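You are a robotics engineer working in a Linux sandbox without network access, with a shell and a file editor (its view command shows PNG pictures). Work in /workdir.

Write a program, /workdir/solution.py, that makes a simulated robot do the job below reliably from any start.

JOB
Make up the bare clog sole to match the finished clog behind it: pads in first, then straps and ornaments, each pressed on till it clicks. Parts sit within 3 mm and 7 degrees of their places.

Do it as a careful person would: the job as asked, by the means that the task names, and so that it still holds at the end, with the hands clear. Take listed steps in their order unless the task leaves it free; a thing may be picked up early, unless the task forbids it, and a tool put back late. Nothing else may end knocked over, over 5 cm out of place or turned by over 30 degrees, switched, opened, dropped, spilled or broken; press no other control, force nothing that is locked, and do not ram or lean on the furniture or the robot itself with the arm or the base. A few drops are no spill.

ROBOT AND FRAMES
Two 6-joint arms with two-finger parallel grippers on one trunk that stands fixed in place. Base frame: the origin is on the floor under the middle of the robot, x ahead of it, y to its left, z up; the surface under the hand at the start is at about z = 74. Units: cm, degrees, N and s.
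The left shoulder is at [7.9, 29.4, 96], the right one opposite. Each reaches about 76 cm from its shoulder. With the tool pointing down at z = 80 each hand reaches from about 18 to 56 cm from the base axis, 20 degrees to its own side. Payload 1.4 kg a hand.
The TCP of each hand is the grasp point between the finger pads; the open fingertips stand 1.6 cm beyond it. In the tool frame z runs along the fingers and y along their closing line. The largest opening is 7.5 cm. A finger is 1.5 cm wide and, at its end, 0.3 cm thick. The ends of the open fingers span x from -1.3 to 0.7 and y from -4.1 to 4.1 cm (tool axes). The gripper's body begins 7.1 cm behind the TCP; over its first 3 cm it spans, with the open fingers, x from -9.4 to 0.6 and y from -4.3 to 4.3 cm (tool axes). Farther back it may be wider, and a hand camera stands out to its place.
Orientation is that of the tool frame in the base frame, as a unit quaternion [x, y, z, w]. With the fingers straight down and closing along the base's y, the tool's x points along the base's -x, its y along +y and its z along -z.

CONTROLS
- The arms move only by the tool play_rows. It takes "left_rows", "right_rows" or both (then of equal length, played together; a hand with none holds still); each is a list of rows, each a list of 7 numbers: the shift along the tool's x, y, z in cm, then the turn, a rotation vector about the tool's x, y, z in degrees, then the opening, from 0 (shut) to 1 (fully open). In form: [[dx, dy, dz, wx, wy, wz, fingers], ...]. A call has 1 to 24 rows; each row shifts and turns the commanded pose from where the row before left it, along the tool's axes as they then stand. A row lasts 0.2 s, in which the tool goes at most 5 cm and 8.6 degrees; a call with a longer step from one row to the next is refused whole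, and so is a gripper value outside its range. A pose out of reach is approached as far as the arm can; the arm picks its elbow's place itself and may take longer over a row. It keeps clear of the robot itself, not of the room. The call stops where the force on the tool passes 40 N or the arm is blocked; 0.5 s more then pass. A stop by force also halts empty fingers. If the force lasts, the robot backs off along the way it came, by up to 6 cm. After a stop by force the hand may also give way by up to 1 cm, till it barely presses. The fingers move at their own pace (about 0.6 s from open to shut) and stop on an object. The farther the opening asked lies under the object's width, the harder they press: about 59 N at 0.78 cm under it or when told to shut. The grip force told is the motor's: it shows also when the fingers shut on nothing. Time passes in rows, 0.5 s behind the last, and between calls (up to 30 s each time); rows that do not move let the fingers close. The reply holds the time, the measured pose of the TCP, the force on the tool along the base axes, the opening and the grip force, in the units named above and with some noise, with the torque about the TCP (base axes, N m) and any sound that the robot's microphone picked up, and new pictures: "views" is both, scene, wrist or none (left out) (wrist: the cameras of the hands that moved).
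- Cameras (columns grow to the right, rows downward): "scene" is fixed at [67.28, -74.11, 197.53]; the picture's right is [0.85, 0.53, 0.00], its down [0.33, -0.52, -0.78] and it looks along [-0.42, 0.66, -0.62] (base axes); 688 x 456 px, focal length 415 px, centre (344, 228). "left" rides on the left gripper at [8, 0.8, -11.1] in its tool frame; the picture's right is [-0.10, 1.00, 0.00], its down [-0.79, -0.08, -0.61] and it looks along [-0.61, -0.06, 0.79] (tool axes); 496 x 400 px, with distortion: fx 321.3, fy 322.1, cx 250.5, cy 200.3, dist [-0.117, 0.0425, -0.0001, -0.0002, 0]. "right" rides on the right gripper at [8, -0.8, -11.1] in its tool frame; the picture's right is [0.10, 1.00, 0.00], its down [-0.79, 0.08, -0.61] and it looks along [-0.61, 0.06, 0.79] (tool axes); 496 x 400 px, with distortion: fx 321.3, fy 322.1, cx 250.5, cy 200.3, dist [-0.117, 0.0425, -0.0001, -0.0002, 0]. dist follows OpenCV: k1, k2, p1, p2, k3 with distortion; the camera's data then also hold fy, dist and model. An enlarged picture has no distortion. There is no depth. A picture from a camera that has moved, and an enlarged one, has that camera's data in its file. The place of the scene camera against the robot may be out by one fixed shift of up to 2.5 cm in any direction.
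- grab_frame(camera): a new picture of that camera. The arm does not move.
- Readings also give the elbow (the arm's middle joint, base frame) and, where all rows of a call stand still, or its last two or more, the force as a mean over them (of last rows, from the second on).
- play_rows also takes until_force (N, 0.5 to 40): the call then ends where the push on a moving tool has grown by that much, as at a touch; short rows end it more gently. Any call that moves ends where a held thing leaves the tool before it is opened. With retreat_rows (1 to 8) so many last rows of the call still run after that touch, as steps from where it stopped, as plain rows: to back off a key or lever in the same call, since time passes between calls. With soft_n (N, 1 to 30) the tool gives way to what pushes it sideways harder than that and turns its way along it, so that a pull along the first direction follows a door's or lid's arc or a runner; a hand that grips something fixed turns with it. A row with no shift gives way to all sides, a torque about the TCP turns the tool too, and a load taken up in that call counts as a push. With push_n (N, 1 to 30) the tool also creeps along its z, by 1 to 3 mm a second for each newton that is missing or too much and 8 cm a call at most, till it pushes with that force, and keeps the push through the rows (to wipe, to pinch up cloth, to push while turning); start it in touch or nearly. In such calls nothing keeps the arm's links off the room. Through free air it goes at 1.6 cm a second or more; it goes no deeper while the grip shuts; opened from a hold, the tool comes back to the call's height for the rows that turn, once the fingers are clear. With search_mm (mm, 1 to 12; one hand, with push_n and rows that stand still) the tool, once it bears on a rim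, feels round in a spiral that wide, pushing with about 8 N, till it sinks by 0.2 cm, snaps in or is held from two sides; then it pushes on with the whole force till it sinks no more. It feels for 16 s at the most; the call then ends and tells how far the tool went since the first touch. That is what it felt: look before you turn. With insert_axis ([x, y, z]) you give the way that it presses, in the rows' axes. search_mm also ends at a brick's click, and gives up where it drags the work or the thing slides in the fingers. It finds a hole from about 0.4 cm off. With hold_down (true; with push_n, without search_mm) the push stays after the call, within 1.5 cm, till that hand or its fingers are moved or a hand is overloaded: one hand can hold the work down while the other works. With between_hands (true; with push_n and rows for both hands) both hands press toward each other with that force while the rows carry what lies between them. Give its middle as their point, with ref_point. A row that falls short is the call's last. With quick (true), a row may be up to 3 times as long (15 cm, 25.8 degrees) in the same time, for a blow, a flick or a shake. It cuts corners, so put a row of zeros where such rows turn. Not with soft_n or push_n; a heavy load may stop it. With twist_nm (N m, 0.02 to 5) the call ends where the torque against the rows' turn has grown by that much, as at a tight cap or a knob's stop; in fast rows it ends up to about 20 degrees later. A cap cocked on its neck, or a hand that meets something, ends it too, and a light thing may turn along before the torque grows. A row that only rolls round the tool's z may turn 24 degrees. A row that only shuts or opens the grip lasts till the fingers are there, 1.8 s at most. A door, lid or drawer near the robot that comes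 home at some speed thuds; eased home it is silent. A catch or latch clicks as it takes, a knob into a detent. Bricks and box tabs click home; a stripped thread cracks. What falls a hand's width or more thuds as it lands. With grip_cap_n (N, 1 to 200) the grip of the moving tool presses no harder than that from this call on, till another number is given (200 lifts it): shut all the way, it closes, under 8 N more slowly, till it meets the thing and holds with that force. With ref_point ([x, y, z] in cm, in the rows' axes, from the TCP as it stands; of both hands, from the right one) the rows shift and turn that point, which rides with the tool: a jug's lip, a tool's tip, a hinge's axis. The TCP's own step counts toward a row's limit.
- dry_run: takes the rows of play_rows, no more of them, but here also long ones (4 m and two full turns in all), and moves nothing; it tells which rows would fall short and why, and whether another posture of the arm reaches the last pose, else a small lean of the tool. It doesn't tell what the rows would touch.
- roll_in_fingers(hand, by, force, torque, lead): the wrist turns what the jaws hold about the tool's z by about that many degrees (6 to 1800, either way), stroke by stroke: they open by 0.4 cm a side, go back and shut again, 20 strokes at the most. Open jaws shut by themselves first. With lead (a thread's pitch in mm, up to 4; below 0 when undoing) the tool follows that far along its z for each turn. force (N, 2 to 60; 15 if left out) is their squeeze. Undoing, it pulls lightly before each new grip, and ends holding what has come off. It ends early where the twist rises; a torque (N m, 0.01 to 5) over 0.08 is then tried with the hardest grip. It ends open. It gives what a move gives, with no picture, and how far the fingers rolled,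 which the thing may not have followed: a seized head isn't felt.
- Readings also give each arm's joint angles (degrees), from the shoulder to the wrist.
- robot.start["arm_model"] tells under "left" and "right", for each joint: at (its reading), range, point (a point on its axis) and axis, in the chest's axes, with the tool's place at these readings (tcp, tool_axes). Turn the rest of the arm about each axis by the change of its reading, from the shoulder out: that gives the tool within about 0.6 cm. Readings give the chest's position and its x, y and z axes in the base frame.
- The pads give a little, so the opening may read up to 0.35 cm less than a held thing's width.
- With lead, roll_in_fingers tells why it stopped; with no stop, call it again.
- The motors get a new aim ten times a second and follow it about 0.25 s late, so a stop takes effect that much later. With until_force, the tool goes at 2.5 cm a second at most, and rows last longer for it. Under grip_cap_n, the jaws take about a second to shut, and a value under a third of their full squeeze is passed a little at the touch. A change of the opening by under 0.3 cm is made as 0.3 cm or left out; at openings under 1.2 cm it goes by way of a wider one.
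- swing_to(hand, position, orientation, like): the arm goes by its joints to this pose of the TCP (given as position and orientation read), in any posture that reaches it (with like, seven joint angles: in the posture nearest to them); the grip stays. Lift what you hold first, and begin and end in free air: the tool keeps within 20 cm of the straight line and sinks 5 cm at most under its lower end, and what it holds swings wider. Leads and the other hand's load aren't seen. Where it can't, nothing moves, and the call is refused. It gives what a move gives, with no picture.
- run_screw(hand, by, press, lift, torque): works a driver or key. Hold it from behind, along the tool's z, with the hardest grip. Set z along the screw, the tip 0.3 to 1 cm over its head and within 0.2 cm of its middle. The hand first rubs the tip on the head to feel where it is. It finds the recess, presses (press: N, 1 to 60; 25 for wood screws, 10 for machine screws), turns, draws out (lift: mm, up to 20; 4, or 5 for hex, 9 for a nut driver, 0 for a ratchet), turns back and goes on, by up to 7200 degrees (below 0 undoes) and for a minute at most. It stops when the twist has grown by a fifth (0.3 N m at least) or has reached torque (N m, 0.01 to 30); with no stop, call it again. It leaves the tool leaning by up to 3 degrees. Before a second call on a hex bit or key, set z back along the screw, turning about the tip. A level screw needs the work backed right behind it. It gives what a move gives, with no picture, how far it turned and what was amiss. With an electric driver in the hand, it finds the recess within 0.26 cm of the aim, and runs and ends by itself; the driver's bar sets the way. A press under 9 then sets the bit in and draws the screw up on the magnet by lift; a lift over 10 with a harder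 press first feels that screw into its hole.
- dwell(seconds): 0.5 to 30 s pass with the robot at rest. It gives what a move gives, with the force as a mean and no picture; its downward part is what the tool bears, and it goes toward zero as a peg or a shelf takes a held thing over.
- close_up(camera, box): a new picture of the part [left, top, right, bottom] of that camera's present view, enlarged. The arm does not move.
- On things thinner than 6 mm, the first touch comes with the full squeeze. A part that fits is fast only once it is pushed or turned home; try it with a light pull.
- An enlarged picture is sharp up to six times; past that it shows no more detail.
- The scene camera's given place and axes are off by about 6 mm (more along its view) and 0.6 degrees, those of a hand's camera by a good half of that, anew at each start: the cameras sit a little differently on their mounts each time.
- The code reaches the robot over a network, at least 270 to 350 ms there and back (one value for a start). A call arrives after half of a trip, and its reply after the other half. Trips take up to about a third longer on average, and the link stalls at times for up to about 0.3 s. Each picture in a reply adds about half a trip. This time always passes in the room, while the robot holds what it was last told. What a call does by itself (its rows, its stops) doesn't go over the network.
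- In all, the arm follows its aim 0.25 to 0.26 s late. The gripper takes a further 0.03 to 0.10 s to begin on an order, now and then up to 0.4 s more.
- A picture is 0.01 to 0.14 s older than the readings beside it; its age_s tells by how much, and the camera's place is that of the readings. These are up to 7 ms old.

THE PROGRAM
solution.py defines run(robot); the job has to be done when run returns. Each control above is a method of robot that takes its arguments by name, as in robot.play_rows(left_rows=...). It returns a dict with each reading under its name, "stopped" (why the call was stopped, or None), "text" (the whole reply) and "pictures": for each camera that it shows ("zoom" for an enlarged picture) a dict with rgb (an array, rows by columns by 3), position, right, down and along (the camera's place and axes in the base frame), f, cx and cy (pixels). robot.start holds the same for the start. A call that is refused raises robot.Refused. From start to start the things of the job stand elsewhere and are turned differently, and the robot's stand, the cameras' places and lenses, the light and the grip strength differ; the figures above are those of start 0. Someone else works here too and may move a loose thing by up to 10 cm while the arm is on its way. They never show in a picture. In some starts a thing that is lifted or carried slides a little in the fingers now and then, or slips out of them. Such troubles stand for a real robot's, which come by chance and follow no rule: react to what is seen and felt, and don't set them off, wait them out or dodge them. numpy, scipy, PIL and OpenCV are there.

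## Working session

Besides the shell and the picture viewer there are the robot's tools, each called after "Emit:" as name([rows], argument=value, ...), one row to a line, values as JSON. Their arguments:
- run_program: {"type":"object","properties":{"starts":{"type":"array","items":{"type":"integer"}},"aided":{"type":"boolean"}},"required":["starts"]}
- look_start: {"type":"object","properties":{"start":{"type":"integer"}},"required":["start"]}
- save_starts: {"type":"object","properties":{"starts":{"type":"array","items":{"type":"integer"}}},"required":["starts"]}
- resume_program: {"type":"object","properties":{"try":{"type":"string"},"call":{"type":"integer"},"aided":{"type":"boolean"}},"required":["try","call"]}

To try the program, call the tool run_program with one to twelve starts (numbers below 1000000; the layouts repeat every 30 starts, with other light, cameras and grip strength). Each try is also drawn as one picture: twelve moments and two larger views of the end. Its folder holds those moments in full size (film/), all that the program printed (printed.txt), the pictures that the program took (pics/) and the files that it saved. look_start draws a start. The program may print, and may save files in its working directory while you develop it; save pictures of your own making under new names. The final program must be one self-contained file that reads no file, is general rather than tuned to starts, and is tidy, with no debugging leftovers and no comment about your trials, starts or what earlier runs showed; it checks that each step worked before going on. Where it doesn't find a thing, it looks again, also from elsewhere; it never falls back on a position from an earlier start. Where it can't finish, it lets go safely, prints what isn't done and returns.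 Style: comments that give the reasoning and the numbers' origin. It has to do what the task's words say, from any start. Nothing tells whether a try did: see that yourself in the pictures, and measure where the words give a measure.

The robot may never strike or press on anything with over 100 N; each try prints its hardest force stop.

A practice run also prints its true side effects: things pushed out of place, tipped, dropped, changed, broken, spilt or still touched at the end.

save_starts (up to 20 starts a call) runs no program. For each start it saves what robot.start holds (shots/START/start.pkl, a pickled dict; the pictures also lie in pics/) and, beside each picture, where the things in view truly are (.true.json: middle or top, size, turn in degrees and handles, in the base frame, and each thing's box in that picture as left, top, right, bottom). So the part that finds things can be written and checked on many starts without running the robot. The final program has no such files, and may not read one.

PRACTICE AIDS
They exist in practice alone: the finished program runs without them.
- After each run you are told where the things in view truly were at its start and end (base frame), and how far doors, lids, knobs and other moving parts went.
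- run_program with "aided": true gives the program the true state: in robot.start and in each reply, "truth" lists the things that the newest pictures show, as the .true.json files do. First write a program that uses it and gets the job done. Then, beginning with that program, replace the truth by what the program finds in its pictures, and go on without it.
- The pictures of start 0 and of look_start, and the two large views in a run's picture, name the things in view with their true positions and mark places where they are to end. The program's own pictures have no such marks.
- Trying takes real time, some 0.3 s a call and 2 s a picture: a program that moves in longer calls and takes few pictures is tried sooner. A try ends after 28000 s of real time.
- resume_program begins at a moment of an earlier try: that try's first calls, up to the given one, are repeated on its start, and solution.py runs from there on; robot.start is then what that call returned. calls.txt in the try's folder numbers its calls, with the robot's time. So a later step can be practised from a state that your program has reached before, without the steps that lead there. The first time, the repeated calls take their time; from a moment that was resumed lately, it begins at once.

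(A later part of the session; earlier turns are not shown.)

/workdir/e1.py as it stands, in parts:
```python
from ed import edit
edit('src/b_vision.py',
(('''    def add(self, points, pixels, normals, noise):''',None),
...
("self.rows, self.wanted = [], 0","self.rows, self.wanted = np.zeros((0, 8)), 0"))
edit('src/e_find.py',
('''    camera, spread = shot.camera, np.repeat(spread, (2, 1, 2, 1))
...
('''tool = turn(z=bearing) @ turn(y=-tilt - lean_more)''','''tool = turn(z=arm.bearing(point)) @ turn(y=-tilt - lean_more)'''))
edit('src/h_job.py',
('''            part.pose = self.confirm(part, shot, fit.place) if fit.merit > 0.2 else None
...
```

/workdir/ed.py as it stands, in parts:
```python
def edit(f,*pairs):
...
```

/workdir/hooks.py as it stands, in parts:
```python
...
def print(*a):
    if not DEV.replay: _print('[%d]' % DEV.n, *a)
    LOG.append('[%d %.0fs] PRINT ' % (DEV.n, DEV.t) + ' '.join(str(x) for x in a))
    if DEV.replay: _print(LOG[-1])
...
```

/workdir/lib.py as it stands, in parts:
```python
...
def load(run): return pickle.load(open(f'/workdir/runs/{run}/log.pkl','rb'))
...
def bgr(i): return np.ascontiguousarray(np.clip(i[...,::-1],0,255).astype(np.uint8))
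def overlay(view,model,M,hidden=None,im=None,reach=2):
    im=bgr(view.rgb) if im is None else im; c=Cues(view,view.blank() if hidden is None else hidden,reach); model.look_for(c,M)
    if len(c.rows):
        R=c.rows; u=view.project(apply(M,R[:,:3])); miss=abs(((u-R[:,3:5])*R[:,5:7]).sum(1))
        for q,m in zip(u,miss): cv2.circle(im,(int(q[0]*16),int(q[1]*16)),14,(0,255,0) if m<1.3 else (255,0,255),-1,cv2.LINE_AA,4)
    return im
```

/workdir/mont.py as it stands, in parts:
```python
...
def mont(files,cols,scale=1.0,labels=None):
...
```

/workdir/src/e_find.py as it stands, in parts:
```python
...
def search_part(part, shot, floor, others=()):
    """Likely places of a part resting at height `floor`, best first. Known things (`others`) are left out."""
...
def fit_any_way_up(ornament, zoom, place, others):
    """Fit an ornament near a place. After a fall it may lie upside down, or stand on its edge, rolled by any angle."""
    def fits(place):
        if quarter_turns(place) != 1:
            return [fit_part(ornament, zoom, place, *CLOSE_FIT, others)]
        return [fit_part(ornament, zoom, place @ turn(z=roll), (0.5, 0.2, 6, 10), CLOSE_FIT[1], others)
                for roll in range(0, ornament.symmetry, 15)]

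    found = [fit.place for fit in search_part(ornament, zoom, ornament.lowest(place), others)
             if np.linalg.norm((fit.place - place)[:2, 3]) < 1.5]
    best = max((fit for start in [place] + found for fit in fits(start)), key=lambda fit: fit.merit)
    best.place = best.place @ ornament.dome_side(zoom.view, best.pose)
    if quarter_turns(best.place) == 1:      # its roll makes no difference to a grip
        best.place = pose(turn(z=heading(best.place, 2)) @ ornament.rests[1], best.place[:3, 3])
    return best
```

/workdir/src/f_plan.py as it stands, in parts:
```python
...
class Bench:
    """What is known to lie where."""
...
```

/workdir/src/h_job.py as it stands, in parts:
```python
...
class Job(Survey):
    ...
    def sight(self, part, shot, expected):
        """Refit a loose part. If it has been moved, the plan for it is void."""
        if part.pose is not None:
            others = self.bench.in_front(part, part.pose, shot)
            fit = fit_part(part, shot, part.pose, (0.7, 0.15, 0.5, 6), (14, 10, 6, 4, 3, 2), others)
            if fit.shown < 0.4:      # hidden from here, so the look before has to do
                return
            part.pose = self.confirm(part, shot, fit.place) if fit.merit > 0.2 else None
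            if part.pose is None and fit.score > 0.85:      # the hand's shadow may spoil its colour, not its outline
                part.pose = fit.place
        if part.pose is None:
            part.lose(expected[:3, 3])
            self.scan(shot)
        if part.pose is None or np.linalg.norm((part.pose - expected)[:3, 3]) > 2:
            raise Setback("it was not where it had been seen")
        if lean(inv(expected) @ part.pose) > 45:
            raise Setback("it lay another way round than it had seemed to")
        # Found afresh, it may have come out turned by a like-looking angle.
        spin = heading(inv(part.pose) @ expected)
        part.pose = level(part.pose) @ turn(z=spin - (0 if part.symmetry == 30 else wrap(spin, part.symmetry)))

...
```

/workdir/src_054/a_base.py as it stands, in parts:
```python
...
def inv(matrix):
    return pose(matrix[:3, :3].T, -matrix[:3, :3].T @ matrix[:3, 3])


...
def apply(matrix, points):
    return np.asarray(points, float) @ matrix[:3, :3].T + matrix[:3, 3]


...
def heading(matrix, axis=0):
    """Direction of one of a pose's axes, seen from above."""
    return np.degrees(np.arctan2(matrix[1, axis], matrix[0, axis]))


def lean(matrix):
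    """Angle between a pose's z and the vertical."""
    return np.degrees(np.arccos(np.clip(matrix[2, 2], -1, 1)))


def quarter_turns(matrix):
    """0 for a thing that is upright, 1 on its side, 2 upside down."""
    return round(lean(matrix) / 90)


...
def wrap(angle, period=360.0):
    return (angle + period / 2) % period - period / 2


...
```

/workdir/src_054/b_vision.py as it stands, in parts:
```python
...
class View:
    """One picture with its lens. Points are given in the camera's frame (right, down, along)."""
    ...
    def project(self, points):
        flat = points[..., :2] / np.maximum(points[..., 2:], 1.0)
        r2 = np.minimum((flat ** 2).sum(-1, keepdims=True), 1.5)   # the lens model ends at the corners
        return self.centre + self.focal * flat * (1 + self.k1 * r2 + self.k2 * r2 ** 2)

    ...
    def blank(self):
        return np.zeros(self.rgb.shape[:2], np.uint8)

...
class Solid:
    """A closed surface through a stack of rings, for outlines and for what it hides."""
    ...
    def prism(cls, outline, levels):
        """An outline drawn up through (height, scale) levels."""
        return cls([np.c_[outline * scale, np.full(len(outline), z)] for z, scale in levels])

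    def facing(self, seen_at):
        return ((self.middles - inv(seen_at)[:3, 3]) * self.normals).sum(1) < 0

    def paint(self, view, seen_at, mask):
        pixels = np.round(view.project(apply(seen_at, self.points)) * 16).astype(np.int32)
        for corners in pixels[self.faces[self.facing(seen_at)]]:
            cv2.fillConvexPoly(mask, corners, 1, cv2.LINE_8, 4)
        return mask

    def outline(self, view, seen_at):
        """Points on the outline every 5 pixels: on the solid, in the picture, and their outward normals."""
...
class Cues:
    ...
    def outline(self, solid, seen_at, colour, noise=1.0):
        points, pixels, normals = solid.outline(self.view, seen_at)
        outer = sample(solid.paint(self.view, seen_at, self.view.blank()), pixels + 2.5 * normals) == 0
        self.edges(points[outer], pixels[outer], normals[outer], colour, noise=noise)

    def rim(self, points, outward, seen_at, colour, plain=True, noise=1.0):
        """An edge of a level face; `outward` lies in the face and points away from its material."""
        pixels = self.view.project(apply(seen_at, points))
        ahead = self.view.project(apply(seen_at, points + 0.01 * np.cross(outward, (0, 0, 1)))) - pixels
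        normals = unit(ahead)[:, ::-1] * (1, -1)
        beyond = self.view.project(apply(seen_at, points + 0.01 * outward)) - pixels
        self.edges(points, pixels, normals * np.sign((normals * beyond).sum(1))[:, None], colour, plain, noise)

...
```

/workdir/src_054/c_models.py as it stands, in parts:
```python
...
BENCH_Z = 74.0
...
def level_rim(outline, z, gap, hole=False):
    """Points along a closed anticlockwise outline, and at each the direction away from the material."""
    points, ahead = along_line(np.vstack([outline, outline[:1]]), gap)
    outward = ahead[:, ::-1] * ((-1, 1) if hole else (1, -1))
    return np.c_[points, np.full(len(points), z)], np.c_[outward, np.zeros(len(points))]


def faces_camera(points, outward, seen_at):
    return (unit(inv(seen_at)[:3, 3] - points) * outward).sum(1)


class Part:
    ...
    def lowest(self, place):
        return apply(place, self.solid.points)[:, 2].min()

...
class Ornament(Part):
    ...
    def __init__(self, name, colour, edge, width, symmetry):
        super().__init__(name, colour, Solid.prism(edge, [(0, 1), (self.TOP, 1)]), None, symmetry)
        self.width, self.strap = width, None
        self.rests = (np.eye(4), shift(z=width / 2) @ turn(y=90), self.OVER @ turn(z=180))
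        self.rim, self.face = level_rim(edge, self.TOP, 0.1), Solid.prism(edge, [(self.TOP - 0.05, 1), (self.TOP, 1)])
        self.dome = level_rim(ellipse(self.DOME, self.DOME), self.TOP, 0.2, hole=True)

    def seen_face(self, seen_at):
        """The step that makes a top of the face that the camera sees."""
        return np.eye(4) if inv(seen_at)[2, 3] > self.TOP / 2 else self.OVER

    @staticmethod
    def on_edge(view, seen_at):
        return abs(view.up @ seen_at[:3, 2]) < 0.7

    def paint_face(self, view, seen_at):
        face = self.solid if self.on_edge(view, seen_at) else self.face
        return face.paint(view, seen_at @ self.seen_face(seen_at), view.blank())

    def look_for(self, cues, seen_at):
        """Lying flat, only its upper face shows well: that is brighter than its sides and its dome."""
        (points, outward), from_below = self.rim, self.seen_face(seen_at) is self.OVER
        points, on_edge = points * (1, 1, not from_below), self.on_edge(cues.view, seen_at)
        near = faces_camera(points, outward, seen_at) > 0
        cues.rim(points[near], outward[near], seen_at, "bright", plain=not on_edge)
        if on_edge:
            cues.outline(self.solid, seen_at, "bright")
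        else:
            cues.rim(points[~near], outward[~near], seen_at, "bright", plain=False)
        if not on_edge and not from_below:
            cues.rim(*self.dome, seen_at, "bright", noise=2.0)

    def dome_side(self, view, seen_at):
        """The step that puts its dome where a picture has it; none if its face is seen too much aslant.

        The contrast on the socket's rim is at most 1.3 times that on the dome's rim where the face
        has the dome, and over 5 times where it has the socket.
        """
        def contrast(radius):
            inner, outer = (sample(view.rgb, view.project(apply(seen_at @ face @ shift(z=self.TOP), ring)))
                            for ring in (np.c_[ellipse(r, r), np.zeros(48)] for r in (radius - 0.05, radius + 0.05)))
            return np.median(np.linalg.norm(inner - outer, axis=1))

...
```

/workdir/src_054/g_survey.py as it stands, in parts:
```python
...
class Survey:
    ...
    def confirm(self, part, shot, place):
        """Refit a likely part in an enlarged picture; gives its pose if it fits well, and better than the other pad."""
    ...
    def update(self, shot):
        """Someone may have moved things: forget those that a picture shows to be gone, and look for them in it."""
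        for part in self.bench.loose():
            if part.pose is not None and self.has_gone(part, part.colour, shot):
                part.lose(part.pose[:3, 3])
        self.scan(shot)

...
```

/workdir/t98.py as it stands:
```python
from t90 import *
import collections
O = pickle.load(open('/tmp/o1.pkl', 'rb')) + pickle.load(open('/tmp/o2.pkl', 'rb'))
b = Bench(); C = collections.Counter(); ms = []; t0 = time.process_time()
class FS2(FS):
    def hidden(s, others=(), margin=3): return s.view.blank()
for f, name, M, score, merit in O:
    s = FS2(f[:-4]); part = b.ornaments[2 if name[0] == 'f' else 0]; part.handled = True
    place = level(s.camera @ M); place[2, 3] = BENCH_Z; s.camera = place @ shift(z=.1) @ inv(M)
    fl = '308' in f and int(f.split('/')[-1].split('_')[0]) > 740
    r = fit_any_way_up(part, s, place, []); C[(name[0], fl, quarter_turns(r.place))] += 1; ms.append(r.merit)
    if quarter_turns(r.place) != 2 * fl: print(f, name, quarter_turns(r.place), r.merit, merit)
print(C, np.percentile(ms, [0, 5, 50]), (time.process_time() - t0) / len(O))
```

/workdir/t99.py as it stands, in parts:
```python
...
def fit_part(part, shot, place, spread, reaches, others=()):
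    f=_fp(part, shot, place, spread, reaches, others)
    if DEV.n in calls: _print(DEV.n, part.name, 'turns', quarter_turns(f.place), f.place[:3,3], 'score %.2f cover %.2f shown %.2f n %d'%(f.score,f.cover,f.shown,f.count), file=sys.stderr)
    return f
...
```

```bash
cd /workdir && python3 - <<'E'
from ed import edit
edit('src/b_vision.py',
("""    def paint(self, view, seen_at, mask):
        pixels = np.round(view.project(apply(seen_at, self.points)) * 16).astype(np.int32)
        for corners in pixels[self.faces[self.facing(seen_at)]]:
""","""    def paint(self, view, seen_at, mask, only=True):
        pixels = np.round(view.project(apply(seen_at, self.points)) * 16).astype(np.int32)
        for corners in pixels[self.faces[self.facing(seen_at) & only]]:
"""),
('''    def rim(self, points, outward, seen_at, colour, plain=True, noise=1.0):
        """An edge of a level face; `outward` lies in the face and points away from its material."""
        pixels = self.view.project(apply(seen_at, points))
        ahead = self.view.project(apply(seen_at, points + 0.01 * np.cross(outward, (0, 0, 1)))) - pixels
''','''    def rim(self, points, outward, seen_at, colour, plain=True, noise=1.0, normal=(0, 0, 1)):
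        """An edge of a face; `outward` lies in the face and points away from its material."""
        pixels = self.view.project(apply(seen_at, points))
        ahead = self.view.project(apply(seen_at, points + 0.01 * np.cross(outward, normal))) - pixels
'''))
edit('src/c_models.py',
("""        self.rim, self.face = level_rim(edge, self.TOP, 0.1), Solid.prism(edge, [(self.TOP - 0.05, 1), (self.TOP, 1)])
""","""        self.rim = level_rim(edge, self.TOP, 0.1)
"""),
('''    @staticmethod
    def on_edge(view, seen_at):
        return abs(view.up @ seen_at[:3, 2]) < 0.7

    def paint_face(self, view, seen_at):
        face = self.solid if self.on_edge(view, seen_at) else self.face
        return face.paint(view, seen_at @ self.seen_face(seen_at), view.blank())

    def look_for(self, cues, seen_at):
        """Lying flat, only its upper face shows well: that is brighter than its sides and its dome."""
        (points, outward), from_below = self.rim, self.seen_face(seen_at) is self.OVER
        points, on_edge = points * (1, 1, not from_below), self.on_edge(cues.view, seen_at)
        near = faces_camera(points, outward, seen_at) > 0
        cues.rim(points[near], outward[near], seen_at, "bright", plain=not on_edge)
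        if on_edge:
            cues.outline(self.solid, seen_at, "bright")
        else:
            cues.rim(points[~near], outward[~near], seen_at, "bright", plain=False)
        if not on_edge and not from_below:
            cues.rim(*self.dome, seen_at, "bright", noise=2.0)
''','''    @staticmethod
    def lit(normals, view, seen_at):
        """The light comes from above, so only what is turned upwards is sure to be bright."""
        return normals @ (view.up @ seen_at[:3, :3]) > 0.4

    def paint_face(self, view, seen_at):
        return self.solid.paint(view, seen_at, view.blank(), self.lit(self.solid.normals, view, seen_at))

    def look_for(self, cues, seen_at):
        """Lying flat, its upper face is brighter than its sides and its dome; on its edge, its upper side is."""
        (points, outward), from_below = self.rim, self.seen_face(seen_at) is self.OVER
        near = faces_camera(points, outward, seen_at) > 0
        if abs(cues.view.up @ seen_at[:3, 2]) < 0.7:
            band = near & self.lit(outward, cues.view, seen_at)
            for side in (-1, 1):
                cues.rim(points[band] * (1, 1, side > 0), np.array([0, 0, side]), seen_at, "bright",
                         normal=outward[band])
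            return
        points = points * (1, 1, not from_below)
        cues.rim(points[near], outward[near], seen_at, "bright")
        cues.rim(points[~near], outward[~near], seen_at, "bright", plain=False)
        if not from_below:
            cues.rim(*self.dome, seen_at, "bright", noise=2.0)
'''))
E
cat > t101.py <<'E'
from lib import *
import glob
class RS:
    def __init__(s, d, cam, hid):
        s.view = View.__new__(View); s.view.__dict__.update(d); s.view.rgb = d['rgb'].astype(np.float32); s.camera = cam; s.h = hid
        if not hasattr(s.view, 'up'): s.view.up = cam[2, :3]
    def hidden(s, others=(), margin=3): return cv2.dilate(s.h, np.ones((2 * margin + 1,) * 2))
    def sight(s, frame=np.eye(4), others=()): return s.view, s.hidden(others), frame
b = Bench(); ims = []; labs = []; line = ''; k = 0
for fn in sorted(glob.glob('/tmp/edge_*.pkl')):
  for run, n, nm, place, was, t, a, z in pickle.load(open(fn, 'rb')):
    if not t or not 60 < t['tilt'] < 120 or np.linalg.norm(place[:3,3]-t['centre']) > 2.5: continue
    part = b.ornaments[2 if nm[0] == 'f' else 0]; part.handled = True
    shot, zoom = RS(*a), RS(*z)
    fits = [f for f in search_part(part, shot, BENCH_Z) if np.linalg.norm((f.place - place)[:2, 3]) < 2.5]
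    s = '%2d %s %d %s ' % (k, run[-3:], n, nm[0]); im = bgr(zoom.view.rgb)
    if not fits: s += 'NOT FOUND'
    else:
        f = fit_any_way_up(part, zoom, fits[0].place, [])
        s += 'L%d %.2f Z%d %.2f %.2f' % (quarter_turns(fits[0].place), fits[0].merit, quarter_turns(f.place), f.score, f.merit)
        im = overlay(zoom.view, part, f.pose)
    if was is not None:
        g = fit_part(part, shot, was, (0.7, 0.15, 0.5, 6), (14, 10, 6, 4, 3, 2))
        h = fit_any_way_up(part, zoom, g.place, [])
        s += ' | %.2f Z%d %.2f %.2f' % (g.merit, quarter_turns(h.place), h.score, h.merit)
        if fits: s += ' d%.2f a%.0f' % (np.linalg.norm((h.place - f.place)[:3, 3]), wrap(heading(h.place, 2) - heading(f.place, 2)))
        else: im = overlay(zoom.view, part, h.pose)
    ims.append(im[60:340, 100:400]); labs.append(k); k += 1; line += s.ljust(70)
    if len(line) > 130: print(line); line = ''
print(line)
cv2.imwrite('/tmp/m.png', mont(ims, 10, .52, labs))
E
time python3 t101.py
```

```text
 0 rt0 100 b L1 0.89 Z1 1.00 0.92 | 0.86 Z1 1.00 0.92 d0.01 a0         1 rt0 103 b L1 0.91 Z1 1.00 0.96 | 0.91 Z1 1.00 0.95 d0.90 a-180     
 2 rt0 106 b L1 0.93 Z1 1.00 0.98 | 0.94 Z1 1.00 0.98 d0.00 a0         3 rt0 109 b L1 0.85 Z1 1.00 0.93 | 0.85 Z1 1.00 0.93 d0.03 a0        
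 4 rt0 112 b L1 0.80 Z1 1.00 0.89 | 0.81 Z1 1.00 0.89 d0.01 a-0        5 rt0 115 b L1 0.93 Z1 1.00 0.98 | 0.94 Z1 1.00 0.98 d0.01 a0        
 6 rt0 119 b L1 0.90 Z1 1.00 0.99 | 0.90 Z1 1.00 0.99 d0.90 a180       7 rt0 122 b L1 0.74 Z1 0.97 0.96 | 0.79 Z1 0.97 0.96 d0.00 a0        
 8 rt0 125 b L1 0.83 Z1 0.97 0.88 | 0.84 Z1 0.97 0.88 d0.06 a-0        9 rt0 128 b L1 0.88 Z1 0.97 0.94 | 0.89 Z1 0.97 0.94 d0.04 a-0       
10 rt0 131 b L1 0.88 Z1 1.00 0.98 | 0.88 Z1 1.00 0.98 d0.04 a0        11 rt0 135 b L1 0.81 Z1 1.00 0.89 | 0.81 Z1 1.00 0.90 d0.90 a-180     
12 rt0 182 f L1 0.92 Z1 0.99 0.97 | 0.21 Z1 0.99 0.97 d0.01 a-0       13 rt0 185 f L1 0.80 Z1 0.96 0.95 | 0.79 Z1 0.97 0.96 d0.89 a180      
14 rt0 188 f L1 0.94 Z1 0.99 0.97 | 0.18 Z1 0.99 0.97 d0.00 a-0       15 rt0 191 f L1 0.86 Z1 0.99 0.96 | 0.14 Z1 0.99 0.97 d0.05 a-0       
16 rt0 194 f L1 0.75 Z1 0.93 0.90 | 0.77 Z1 0.93 0.90 d0.05 a0        17 rt0 198 f L1 0.92 Z1 0.97 0.96 | 0.22 Z1 0.97 0.96 d0.01 a0        
18 rt0 202 f L1 0.82 Z1 0.97 0.96 | 0.85 Z1 1.00 0.97 d0.90 a-180     19 rt0 205 f L1 0.92 Z1 0.99 0.98 | 0.92 Z1 0.99 0.98 d0.01 a-0       
20 rt0 208 f L1 0.91 Z1 1.00 1.00 | 0.91 Z1 1.00 1.00 d0.01 a0        21 rt0 211 f L1 0.56 Z1 0.74 0.63 | 0.79 Z1 0.94 0.93 d0.44 a-0       
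22 rt0 214 f L1 0.82 Z1 0.94 0.92 | 0.81 Z1 0.94 0.92 d0.91 a-180     23 rt0 217 f L1 0.93 Z1 1.00 0.99 | 0.92 Z1 1.00 0.99 d0.01 a-0       
24 rt2 105 b L1 0.73 Z1 1.00 0.83 | 0.62 Z1 1.00 0.83 d0.01 a0        25 rt2 108 b L1 0.77 Z1 0.97 0.94 | 0.76 Z1 0.97 0.94 d0.01 a-0       
26 rt2 111 b L1 0.87 Z1 1.00 0.97 | 0.87 Z1 1.00 0.97 d0.00 a-0       27 rt2 114 b L1 0.71 Z1 1.00 0.82 | 0.60 Z1 1.00 0.82 d0.01 a0        
28 rt2 117 b L1 0.73 Z1 1.00 0.95 | 0.78 Z1 1.00 0.95 d0.86 a180      29 rt2 121 b L1 0.85 Z1 0.93 0.78 | 0.83 Z1 0.93 0.78 d0.90 a180      
30 rt2 125 b L1 0.81 Z1 0.97 0.93 | 0.82 Z1 0.97 0.93 d0.01 a0        31 rt2 128 b L1 0.80 Z1 0.97 0.93 | 0.79 Z1 0.97 0.93 d0.90 a-180     
32 rt2 131 b L1 0.83 Z1 1.00 0.95 | 0.84 Z1 0.97 0.93 d0.89 a180      33 rt2 134 b L1 0.81 Z1 1.00 0.95 | 0.81 Z1 1.00 0.95 d0.04 a0        
34 rt2 137 b L1 0.78 Z1 1.00 0.97 | 0.78 Z1 1.00 0.97 d0.02 a0        35 rt2 140 b L1 0.78 Z1 1.00 0.94 | 0.77 Z1 1.00 0.95 d0.02 a-0       
36 rt2 188 f L1 0.86 Z1 0.91 0.90 | 0.60 Z1 0.76 0.52 d0.99 a176      37 rt2 191 f L1 0.60 Z1 0.82 0.79 | 0.16 Z1 0.21 0.13 d0.51 a175      
38 rt2 194 f L1 0.55 Z1 0.92 0.91 | 0.44 Z1 0.71 0.62 d0.89 a177      39 rt2 197 f L1 0.57 Z1 0.98 0.95 | 0.57 Z1 0.78 0.45 d0.74 a172      
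40 rt2 200 f L1 0.48 Z1 0.56 0.42 | 0.57 Z1 0.92 0.87 d0.48 a3        41 rt2 204 f L1 0.54 Z1 0.93 0.92 | 0.47 Z1 0.87 0.85 d0.92 a179      
42 rt2 209 f L1 0.56 Z1 0.87 0.86 | 0.57 Z1 0.87 0.86 d0.02 a0        43 rt2 212 f L1 0.56 Z1 0.74 0.69 | 0.59 Z1 0.89 0.88 d0.09 a1        
44 rt2 215 f L1 0.57 Z1 0.78 0.73 | 0.54 Z1 0.86 0.81 d0.91 a-179     45 rt2 218 f NOT FOUND | 0.30 Z1 0.87 0.82                            
46 rt2 221 f L0 0.40 Z0 0.23 0.20 | 0.20 Z1 0.28 0.17 d1.64 a-133     47 rt2 225 f L1 0.51 Z1 0.85 0.81 | 0.49 Z1 0.85 0.81 d0.02 a0        
48 rt3 204 f L1 0.83 Z1 0.99 0.98 | 0.83 Z1 0.99 0.98 d0.00 a-0       49 rt3 207 f L1 0.74 Z1 0.94 0.93 | 0.75 Z1 0.94 0.93 d0.00 a0        
50 rt3 210 f L1 0.80 Z1 0.96 0.95 | 0.82 Z1 0.96 0.95 d0.02 a-0       51 rt3 213 f L1 0.78 Z1 0.92 0.89 | 0.78 Z1 0.91 0.88 d0.91 a-180     
52 rt3 216 f L1 0.80 Z1 0.88 0.81 | 0.79 Z1 0.90 0.84 d0.91 a-180     53 rt3 219 f L1 0.79 Z1 0.97 0.96 | 0.81 Z1 0.97 0.96 d0.06 a-0       
54 rt3 223 f L1 0.79 Z1 0.99 0.97 | 0.80 Z1 0.97 0.96 d0.89 a-180     55 rt3 226 f L1 0.79 Z1 0.97 0.96 | 0.83 Z1 0.97 0.96 d0.00 a-0       
56 rt3 229 f L1 0.92 Z1 0.90 0.88 | 0.92 Z1 0.90 0.88 d0.00 a0        57 rt3 232 f L1 0.72 Z1 0.89 0.88 | 0.73 Z1 0.87 0.86 d0.04 a0        
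58 rt3 235 f L1 0.77 Z1 1.00 0.99 | 0.81 Z1 1.00 0.99 d0.02 a0        59 rt3 238 f L1 0.95 Z1 0.93 0.92 | 0.96 Z1 0.93 0.92 d0.01 a-0       
60 rt3 105 b L1 0.94 Z1 1.00 0.99 | 0.94 Z1 1.00 0.99 d0.90 a180      61 rt3 108 b L1 0.98 Z1 1.00 0.98 | 0.99 Z1 1.00 0.99 d0.06 a-0       
62 rt3 144 b L1 0.98 Z1 1.00 0.99 | 0.98 Z1 1.00 0.99 d0.01 a-0       63 rt3 147 b L1 0.90 Z1 1.00 0.98 | 0.89 Z1 1.00 0.98 d0.02 a-0       
64 rt3 223 f L1 0.50 Z1 0.99 0.95 | 0.52 Z1 0.99 0.96 d0.06 a0        65 rt3 226 f NOT FOUND | 0.26 Z1 0.97 0.95                            
66 rt3 737 b L1 0.88 Z1 0.97 0.97 | 0.88 Z1 0.97 0.97 d0.01 a0        67 rt3 740 b L1 0.76 Z1 0.80 0.79 | 0.79 Z1 0.80 0.79 d0.05 a-0       
68 rt3 784 b L1 0.69 Z1 1.00 0.96 | 0.09 Z1 1.00 0.97 d0.03 a0        69 rt3 787 b L1 0.45 Z1 0.71 0.41 | 0.48 Z1 0.82 0.57 d0.17 a-6       
70 rt3 975 f L1 0.88 Z1 0.99 0.97 | 0.88 Z1 0.99 0.97 d0.05 a0        71 rt3 978 f L1 0.93 Z1 0.97 0.95 | 0.94 Z1 0.97 0.95 d0.02 a0        
72 308 98 b L1 0.92 Z1 0.97 0.95 | 0.91 Z1 0.95 0.93 d0.07 a0         73 308 101 b L1 0.71 Z1 0.97 0.93 | 0.82 Z1 1.00 0.95 d0.01 a0        
74 308 187 f L1 0.81 Z1 0.97 0.96 | 0.82 Z1 0.97 0.96 d0.02 a0        75 308 190 f L1 0.63 Z1 0.94 0.92 | 0.84 Z1 0.94 0.92 d0.01 a0        
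76 308 867 b L1 0.91 Z1 0.97 0.95 | 0.09 Z1 0.97 0.92 d0.10 a0        77 308 870 b L1 0.77 Z1 0.97 0.90 | 0.82 Z1 0.97 0.91 d0.03 a0        
78 308 1031 f L1 0.44 Z1 0.93 0.88 | 0.41 Z1 0.93 0.90 d0.07 a0       79 308 1034 f NOT FOUND | 0.26 Z1 0.85 0.82                           
80 319 96 b L1 0.83 Z1 0.93 0.90 | 0.83 Z1 0.93 0.91 d0.06 a-0        81 319 99 b L1 0.59 Z1 0.70 0.58 | 0.56 Z1 0.70 0.58 d0.02 a-0        
82 319 184 f L1 0.88 Z1 0.97 0.95                                     83 319 188 f L1 0.86 Z1 0.96 0.94                                     
84 319 192 f NOT FOUND | 0.92 Z1 0.96 0.90                            85 319 198 f L1 0.86 Z1 0.99 0.97                                     
86 319 201 f L1 0.88 Z1 0.96 0.95                                     87 319 205 f NOT FOUND | 0.92 Z1 0.94 0.89                            
88 319 213 f L1 0.89 Z1 0.97 0.96                                     89 319 217 f NOT FOUND | 0.92 Z1 0.94 0.89                            
90 319 223 f L1 0.86 Z1 0.99 0.97                                     91 319 226 f L1 0.86 Z1 0.96 0.95                                     
92 319 230 f NOT FOUND | 0.93 Z1 0.94 0.87                            93 319 236 f L1 0.88 Z1 0.97 0.96                                     
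94 319 239 f L1 0.94 Z1 0.94 0.93                                     95 319 243 f NOT FOUND | 0.93 Z1 0.97 0.91                            
96 319 252 f L1 0.89 Z1 0.97 0.96                                     97 319 255 f L1 0.92 Z1 1.00 0.90 | 0.92 Z1 1.00 0.89 d0.03 a0        
98 rt5 104 b L1 0.83 Z1 0.95 0.94 | 0.84 Z1 0.95 0.93 d0.01 a0        99 rt5 107 b L1 0.81 Z1 0.97 0.92 | 0.69 Z1 0.97 0.90 d0.03 a0        
100 rt5 225 f NOT FOUND | 0.15 Z1 0.89 0.83                           101 rt5 231 f L1 0.69 Z1 0.91 0.90                                    
102 rt5 235 f NOT FOUND | 0.14 Z1 0.89 0.87                           103 rt5 244 f L1 0.78 Z1 0.91 0.90                                    
104 rt5 248 f NOT FOUND | 0.17 Z1 0.88 0.83                           105 rt5 249 f NOT FOUND                                               
106 rt5 255 f L1 0.77 Z1 0.95 0.93                                    107 rt5 259 f NOT FOUND | 0.13 Z1 0.91 0.89                           
108 rt5 260 f NOT FOUND                                               109 rt5 266 f L1 0.71 Z1 0.99 0.97                                    
110 rt5 270 f NOT FOUND | 0.16 Z1 0.89 0.87                           111 rt5 276 f L1 0.68 Z1 0.94 0.92                                    
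112 rt5 280 f NOT FOUND | 0.14 Z1 0.91 0.88                           113 rt5 281 f NOT FOUND                                               

real	0m31.911s
user	0m31.601s
sys	0m0.512s
```

```bash
cd /workdir && python3 - <<'E'
from ed import edit
edit('src/e_find.py',
("""    found = [fit.place for fit in search_part(ornament, zoom, ornament.lowest(place), others)
             if np.linalg.norm((fit.place - place)[:2, 3]) < 1.5]
""","""    # Its two faces have the same outline, so unless they can be told apart it stays the way round it was.
    found = [fit.place if lean(inv(place) @ fit.place) < 135 else fit.place @ ornament.OVER
             for fit in search_part(ornament, zoom, ornament.lowest(place), others)
             if np.linalg.norm((fit.place - place)[:2, 3]) < 1.5]
"""))
edit('src/h_job.py',
("""            part.pose = self.confirm(part, shot, fit.place) if fit.merit > 0.2 else None
""","""            part.pose = self.confirm(part, shot, fit.place if fit.merit > 0.2 else part.pose)
"""))
E
sed -i 's/h = fit_any_way_up(part, zoom, g.place, \[\])/h = fit_any_way_up(part, zoom, g.place if g.merit > .2 else was, [])/; s/wrap(heading(h.place, 2) - heading(f.place, 2)))/wrap(heading(h.place, 2) - heading(was, 2)))/' t101.py; python3 t101.py | awk '{print}' | grep -E "a-?1[0-9][0-9]|Z[02]| 0\.[0-5][0-9] d|NOT" | cut -c1-140; cp /tmp/m.png v/a.png
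```

```text
 8 rt0 125 b L1 0.83 Z1 0.97 0.88 | 0.84 Z1 0.97 0.88 d0.90 a0         9 rt0 128 b L1 0.88 Z1 0.97 0.94 | 0.89 Z1 0.97 0.94 d0.04 a180      
10 rt0 131 b L1 0.88 Z1 1.00 0.98 | 0.88 Z1 1.00 0.98 d0.04 a180      11 rt0 135 b L1 0.81 Z1 1.00 0.89 | 0.81 Z1 1.00 0.90 d0.90 a0        
12 rt0 182 f L1 0.92 Z1 1.00 0.98 | 0.21 Z1 1.00 0.98 d0.01 a-180     13 rt0 185 f L1 0.80 Z1 0.96 0.95 | 0.79 Z1 0.97 0.97 d0.01 a0        
14 rt0 188 f L1 0.94 Z1 0.99 0.98 | 0.18 Z1 0.99 0.98 d0.01 a-0       15 rt0 191 f L1 0.86 Z1 0.99 0.96 | 0.14 Z1 0.99 0.96 d0.01 a-180     
16 rt0 194 f L1 0.75 Z1 0.89 0.86 | 0.77 Z1 0.89 0.86 d0.05 a180      17 rt0 198 f L1 0.92 Z1 0.97 0.96 | 0.22 Z1 0.97 0.96 d0.01 a-0       
30 rt2 125 b L1 0.81 Z1 0.97 0.93 | 0.82 Z1 0.97 0.93 d0.01 a-179     31 rt2 128 b L1 0.80 Z1 0.97 0.93 | 0.79 Z1 0.97 0.93 d0.90 a1        
32 rt2 131 b L1 0.83 Z1 1.00 0.95 | 0.84 Z1 0.97 0.93 d0.89 a1        33 rt2 134 b L1 0.81 Z1 1.00 0.95 | 0.81 Z1 1.00 0.95 d0.04 a-179     
34 rt2 137 b L1 0.78 Z1 1.00 0.97 | 0.78 Z1 0.97 0.94 d0.02 a-179     35 rt2 140 b L1 0.78 Z1 1.00 0.95 | 0.77 Z1 1.00 0.95 d0.02 a1        
36 rt2 188 f L1 0.86 Z1 0.91 0.90 | 0.60 Z1 0.76 0.52 d0.99 a1        37 rt2 191 f L1 0.60 Z1 0.82 0.79 | 0.16 Z1 0.36 0.21 d0.99 a-1       
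38 rt2 194 f L1 0.55 Z1 0.92 0.91 | 0.44 Z1 0.71 0.62 d0.89 a1        39 rt2 197 f L1 0.57 Z1 0.98 0.95 | 0.57 Z1 0.78 0.45 d0.74 a-4       
42 rt2 209 f L1 0.56 Z1 0.87 0.86 | 0.57 Z1 0.87 0.86 d0.02 a-175     43 rt2 212 f L1 0.56 Z1 0.74 0.69 | 0.59 Z1 0.89 0.88 d0.09 a5        
44 rt2 215 f L1 0.57 Z1 0.78 0.73 | 0.54 Z1 0.86 0.81 d0.91 a5        45 rt2 218 f NOT FOUND | 0.30 Z1 0.87 0.82                            
46 rt2 221 f L0 0.40 Z0 0.23 0.20 | 0.20 Z1 0.28 0.17 d1.64 a6        47 rt2 225 f L1 0.51 Z1 0.85 0.81 | 0.49 Z1 0.85 0.81 d0.02 a5        
56 rt3 229 f L1 0.92 Z1 0.91 0.90 | 0.92 Z1 0.90 0.88 d0.90 a0        57 rt3 232 f L1 0.72 Z1 0.89 0.88 | 0.73 Z1 0.87 0.86 d0.04 a180      
58 rt3 235 f L1 0.77 Z1 1.00 0.99 | 0.81 Z1 1.00 0.99 d0.00 a-180     59 rt3 238 f L1 0.95 Z1 0.93 0.92 | 0.96 Z1 0.93 0.92 d0.01 a0        
60 rt3 105 b L1 0.94 Z1 1.00 0.98 | 0.94 Z1 1.00 0.99 d0.01 a-0       61 rt3 108 b L1 0.98 Z1 1.00 0.98 | 0.99 Z1 1.00 0.99 d0.06 a-180     
62 rt3 144 b L1 0.98 Z1 1.00 0.99 | 0.98 Z1 1.00 0.99 d0.01 a-180     63 rt3 147 b L1 0.90 Z1 1.00 0.98 | 0.89 Z1 1.00 0.98 d0.02 a180      
64 rt3 223 f L1 0.50 Z1 0.99 0.95 | 0.52 Z1 0.99 0.96 d0.06 a-180     65 rt3 226 f NOT FOUND | 0.26 Z1 0.97 0.95                            
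68 rt3 784 b L1 0.69 Z1 1.00 0.96 | 0.09 Z1 1.00 0.96 d0.00 a0        69 rt3 787 b L1 0.45 Z1 0.71 0.41 | 0.48 Z1 0.82 0.57 d0.17 a0        
72 308 98 b L1 0.92 Z1 0.95 0.93 | 0.91 Z1 0.95 0.93 d0.07 a180       73 308 101 b L1 0.71 Z1 0.97 0.93 | 0.82 Z1 0.97 0.94 d0.02 a-180     
74 308 187 f L1 0.81 Z1 0.97 0.96 | 0.82 Z1 0.97 0.96 d0.02 a-179     75 308 190 f L1 0.63 Z1 0.94 0.91 | 0.84 Z1 0.94 0.92 d0.10 a-180     
78 308 1031 f L1 0.44 Z1 0.93 0.88 | 0.41 Z1 0.93 0.90 d0.07 a1       79 308 1034 f NOT FOUND | 0.26 Z1 0.85 0.82                           
80 319 96 b L1 0.83 Z1 0.93 0.90 | 0.83 Z1 0.93 0.91 d0.06 a179       81 319 99 b L1 0.59 Z1 0.70 0.58 | 0.56 Z1 0.70 0.58 d0.02 a180       
84 319 192 f NOT FOUND | 0.92 Z1 0.96 0.90                            85 319 198 f L1 0.86 Z1 0.99 0.97                                     
86 319 201 f L1 0.88 Z1 0.96 0.95                                     87 319 205 f NOT FOUND | 0.92 Z1 0.94 0.89                            
88 319 213 f L1 0.89 Z1 0.97 0.96                                     89 319 217 f NOT FOUND | 0.92 Z1 0.94 0.89                            
92 319 230 f NOT FOUND | 0.93 Z1 0.94 0.87                            93 319 236 f L1 0.88 Z1 0.97 0.96                                     
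94 319 239 f L1 0.94 Z1 0.94 0.93                                     95 319 243 f NOT FOUND | 0.93 Z1 0.97 0.91                            
98 rt5 104 b L1 0.83 Z1 0.95 0.94 | 0.84 Z1 0.95 0.93 d0.01 a179      99 rt5 107 b L1 0.81 Z1 0.97 0.92 | 0.69 Z1 0.97 0.91 d0.02 a-180     
100 rt5 225 f NOT FOUND | 0.15 Z1 0.89 0.84                           101 rt5 231 f L1 0.69 Z1 0.91 0.90                                    
102 rt5 235 f NOT FOUND | 0.14 Z1 0.89 0.87                           103 rt5 244 f L1 0.78 Z1 0.91 0.90                                    
104 rt5 248 f NOT FOUND | 0.17 Z1 0.88 0.83                           105 rt5 249 f NOT FOUND                                               
106 rt5 255 f L1 0.77 Z1 0.95 0.93                                    107 rt5 259 f NOT FOUND | 0.13 Z1 0.91 0.89                           
108 rt5 260 f NOT FOUND                                               109 rt5 266 f L1 0.71 Z1 0.99 0.97                                    
110 rt5 270 f NOT FOUND | 0.16 Z1 0.89 0.87                           111 rt5 276 f L1 0.68 Z1 0.94 0.92                                    
112 rt5 280 f NOT FOUND | 0.14 Z1 0.91 0.88                           113 rt5 281 f NOT FOUND                                               
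```

View /workdir/v/a.png

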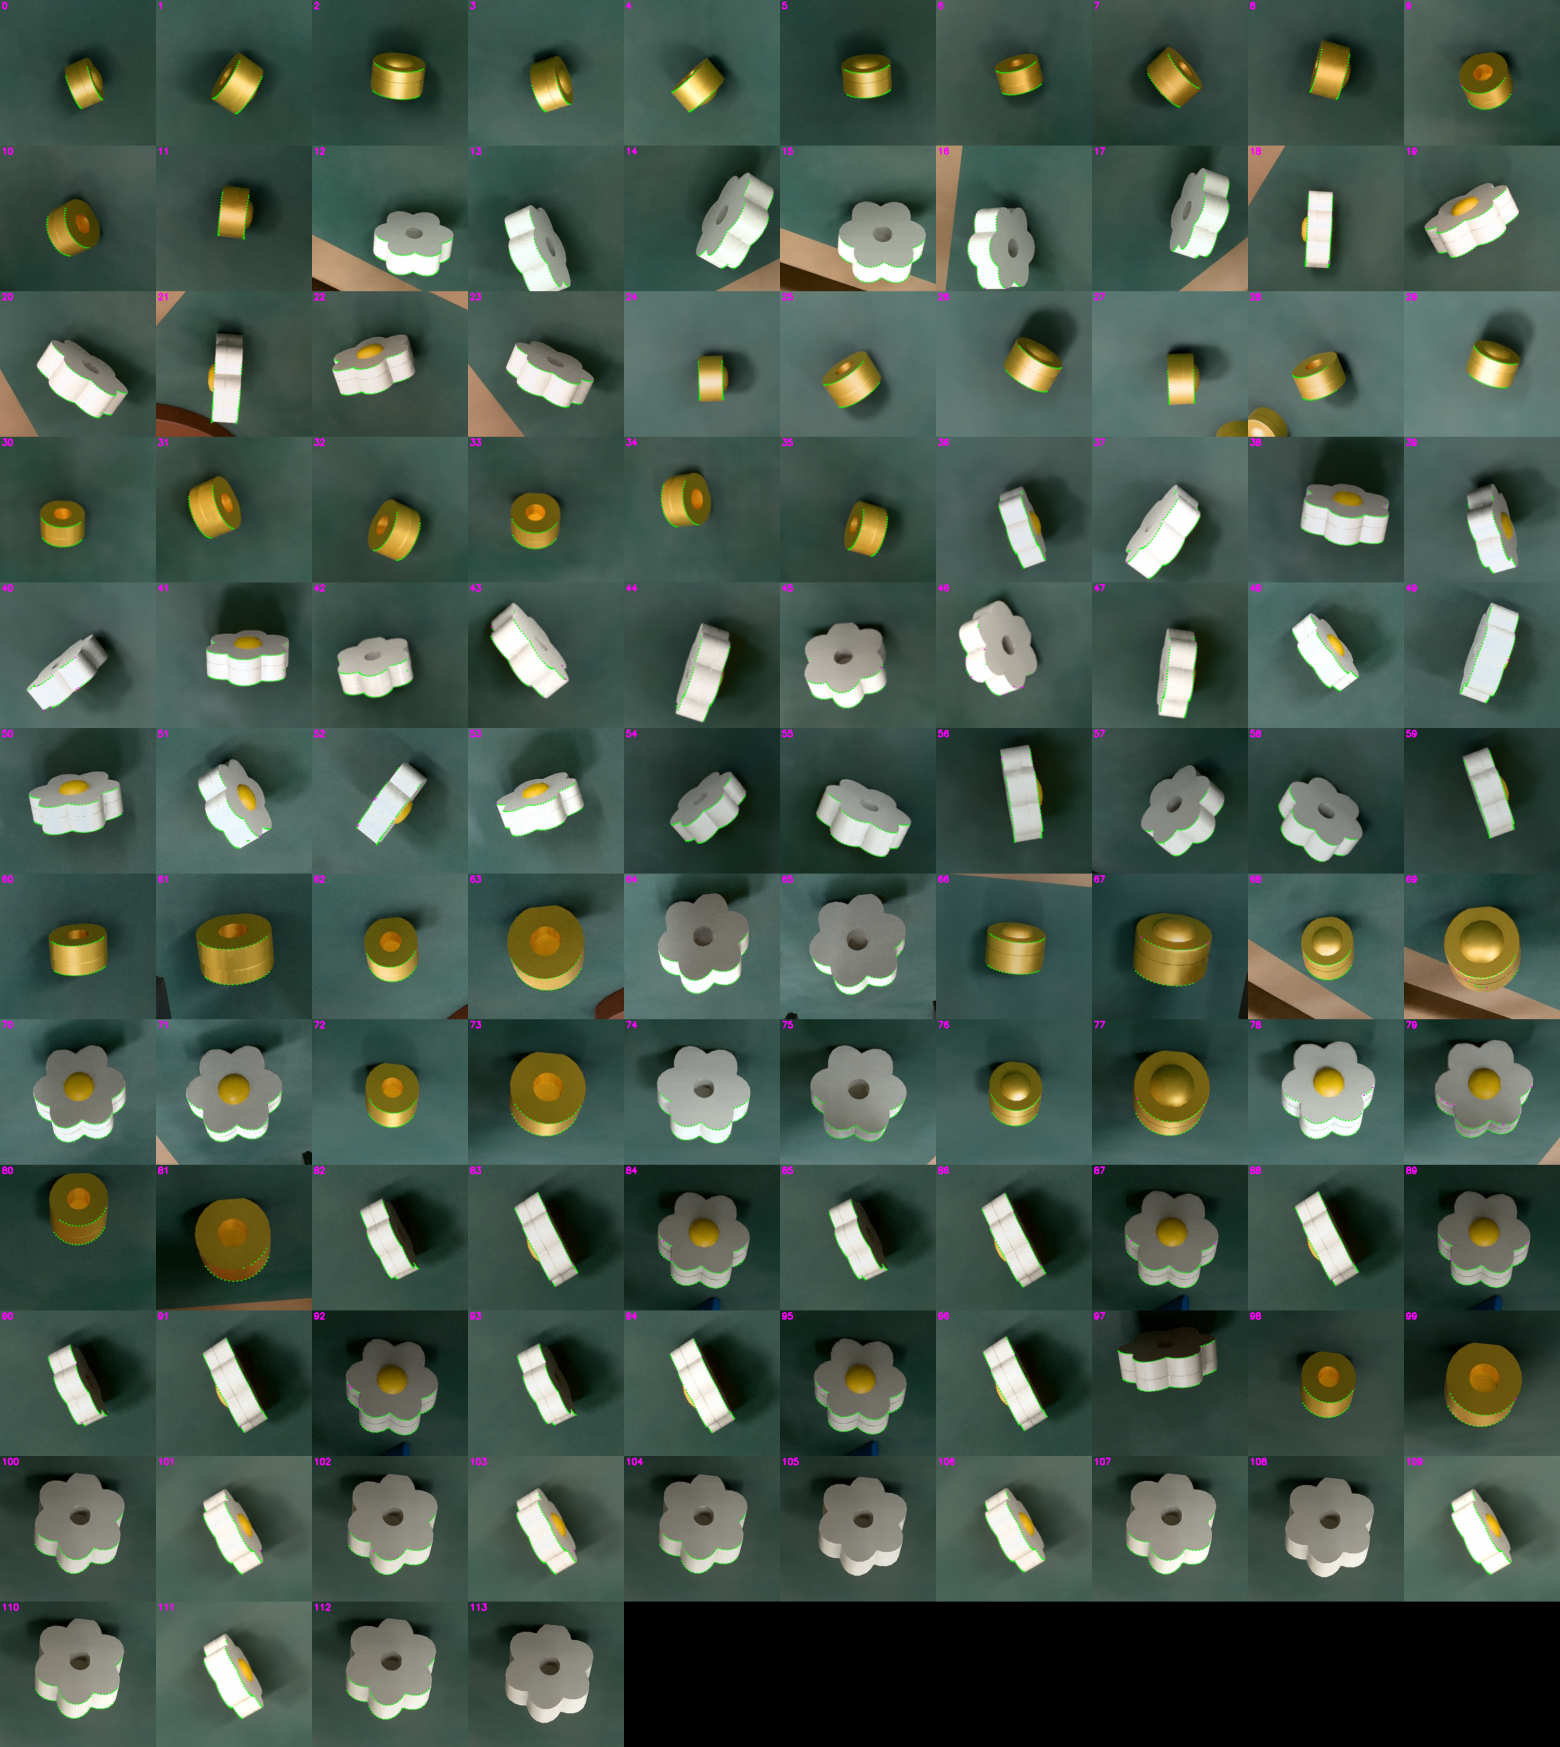

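```bash
cd /workdir && (python3 t98.py 2>&1 | tail -5); grep -n -v "    off" runs/054_start308/log.txt | grep -B12 -A8 "out of reach" | cut -c1-170 | head -70
```

```text
Counter({('f', False, 0): 102, ('b', False, 0): 98, ('b', True, 2): 33}) [0.567 0.727 0.845] 0.0668648159914163
199:[621 981s]   confirm blue strap [39.16 38.54 75.06] lean 91 vs truth [-0.47  0.45  0.04] yaw -175.7/73.0 tilt 90
200:[624 986s]   settle True steps 2 [ 0.01  0.03  0.    0.06 -0.37  0.04]
201:[625 988s]   gripped gap 0.34 of 0.40
202:[628 990s]   held gap 0.34 [ 0.01  0.02  0.03 -0.14  1.73  1.11] score 0.95 vs truth [-0.47  0.42  0.06] yaw -152.8/28.0 tilt 91
203:[640 1011s]   touch_down True load 4.1 
204:[640 1011s]   let go, load 4.1 gap 0.34
205:[643 1016s] MOVE blue strap [35.86 27.9 ] lean 90 right tilt 47 width 0.4 carry to [44. -4.] lean 5
206:[648 1032s]   confirm blue strap [36.5  28.47 75.15] lean 91 vs truth [-0.09  0.87  0.18] yaw 73.1/-51.0 tilt 90
207:[651 1036s]   confirm blue strap [36.27 28.32 75.33] lean 91 vs truth [-0.26  0.8   0.29] yaw 82.9/-51.0 tilt 90
208:[657 1045s]   settle True steps 5 [ 0.04  0.15  0.01  0.48 -0.36 -0.09]
209:[658 1047s]   gripped gap 0.32 of 0.40
210:[661 1049s]   held gap 0.32 [ 0.16 -0.01 -0.09  0.85 -0.22  0.49] score 0.96 vs truth [-0.22  0.71  0.38] yaw -66.1/82.0 tilt 89
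211:[661 1049s] PRINT The blue strap: it is out of reach.
212:[665 1063s] find_sole [46.7  17.04 77.44] -89.3
213:[682 1093s]   touch_down True load 3.5 
214:[682 1093s]   let go, load 3.5 gap 0.32
215:[685 1098s] MOVE blue strap [48.05 -3.96] lean 90 right tilt 47 width 0.4 carry to [44. -4.] lean 5
216:[689 1106s]   confirm blue strap [48.21 -4.1  74.93] lean 90 vs truth [-0.1   0.3  -0.17] yaw -76.0/-109.0 tilt 90
217:[692 1111s]   confirm blue strap [48.06 -4.06 74.87] lean 90 vs truth [-0.28  0.3  -0.18] yaw -90.4/-109.0 tilt 90
218:[695 1116s]   settle True steps 2 [ 0.01 -0.01  0.07 -0.01  0.17 -0.14]
219:[696 1118s]   gripped gap 0.34 of 0.40
220:[699 1120s]   held gap 0.34 [0.07 0.   0.03 1.2  0.25 0.54] score 0.98 vs truth [-0.26  0.32 -0.12] yaw -74.9/141.0 tilt 90
221:[699 1120s] PRINT The blue strap: it is out of reach.
222:[703 1133s] find_sole [46.7  17.06 77.42] -89.4
223:[720 1161s]   touch_down True load 4.0 
224:[720 1161s]   let go, load 4.0 gap 0.34
225:[723 1166s] MOVE blue strap [48.15 -7.87] lean 0 right tilt 8 width 2.0 carry to [44. -4.] lean 0
226:[727 1182s]   confirm blue strap [48.41 -8.18 73.87] lean 1 vs truth [-0.42  0.18 -0.33] yaw -59.8/120.0 tilt 0
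227:[730 1186s]   confirm blue strap [48.41 -8.08 73.72] lean 1 vs truth [-0.47  0.26 -0.33] yaw -59.7/120.0 tilt 0
228:[739 1197s]   settle True steps 8 [ 0.1  -0.1   0.04 -0.02 -0.04 -0.21]
229:[740 1199s]   gripped gap 1.92 of 2.00
```

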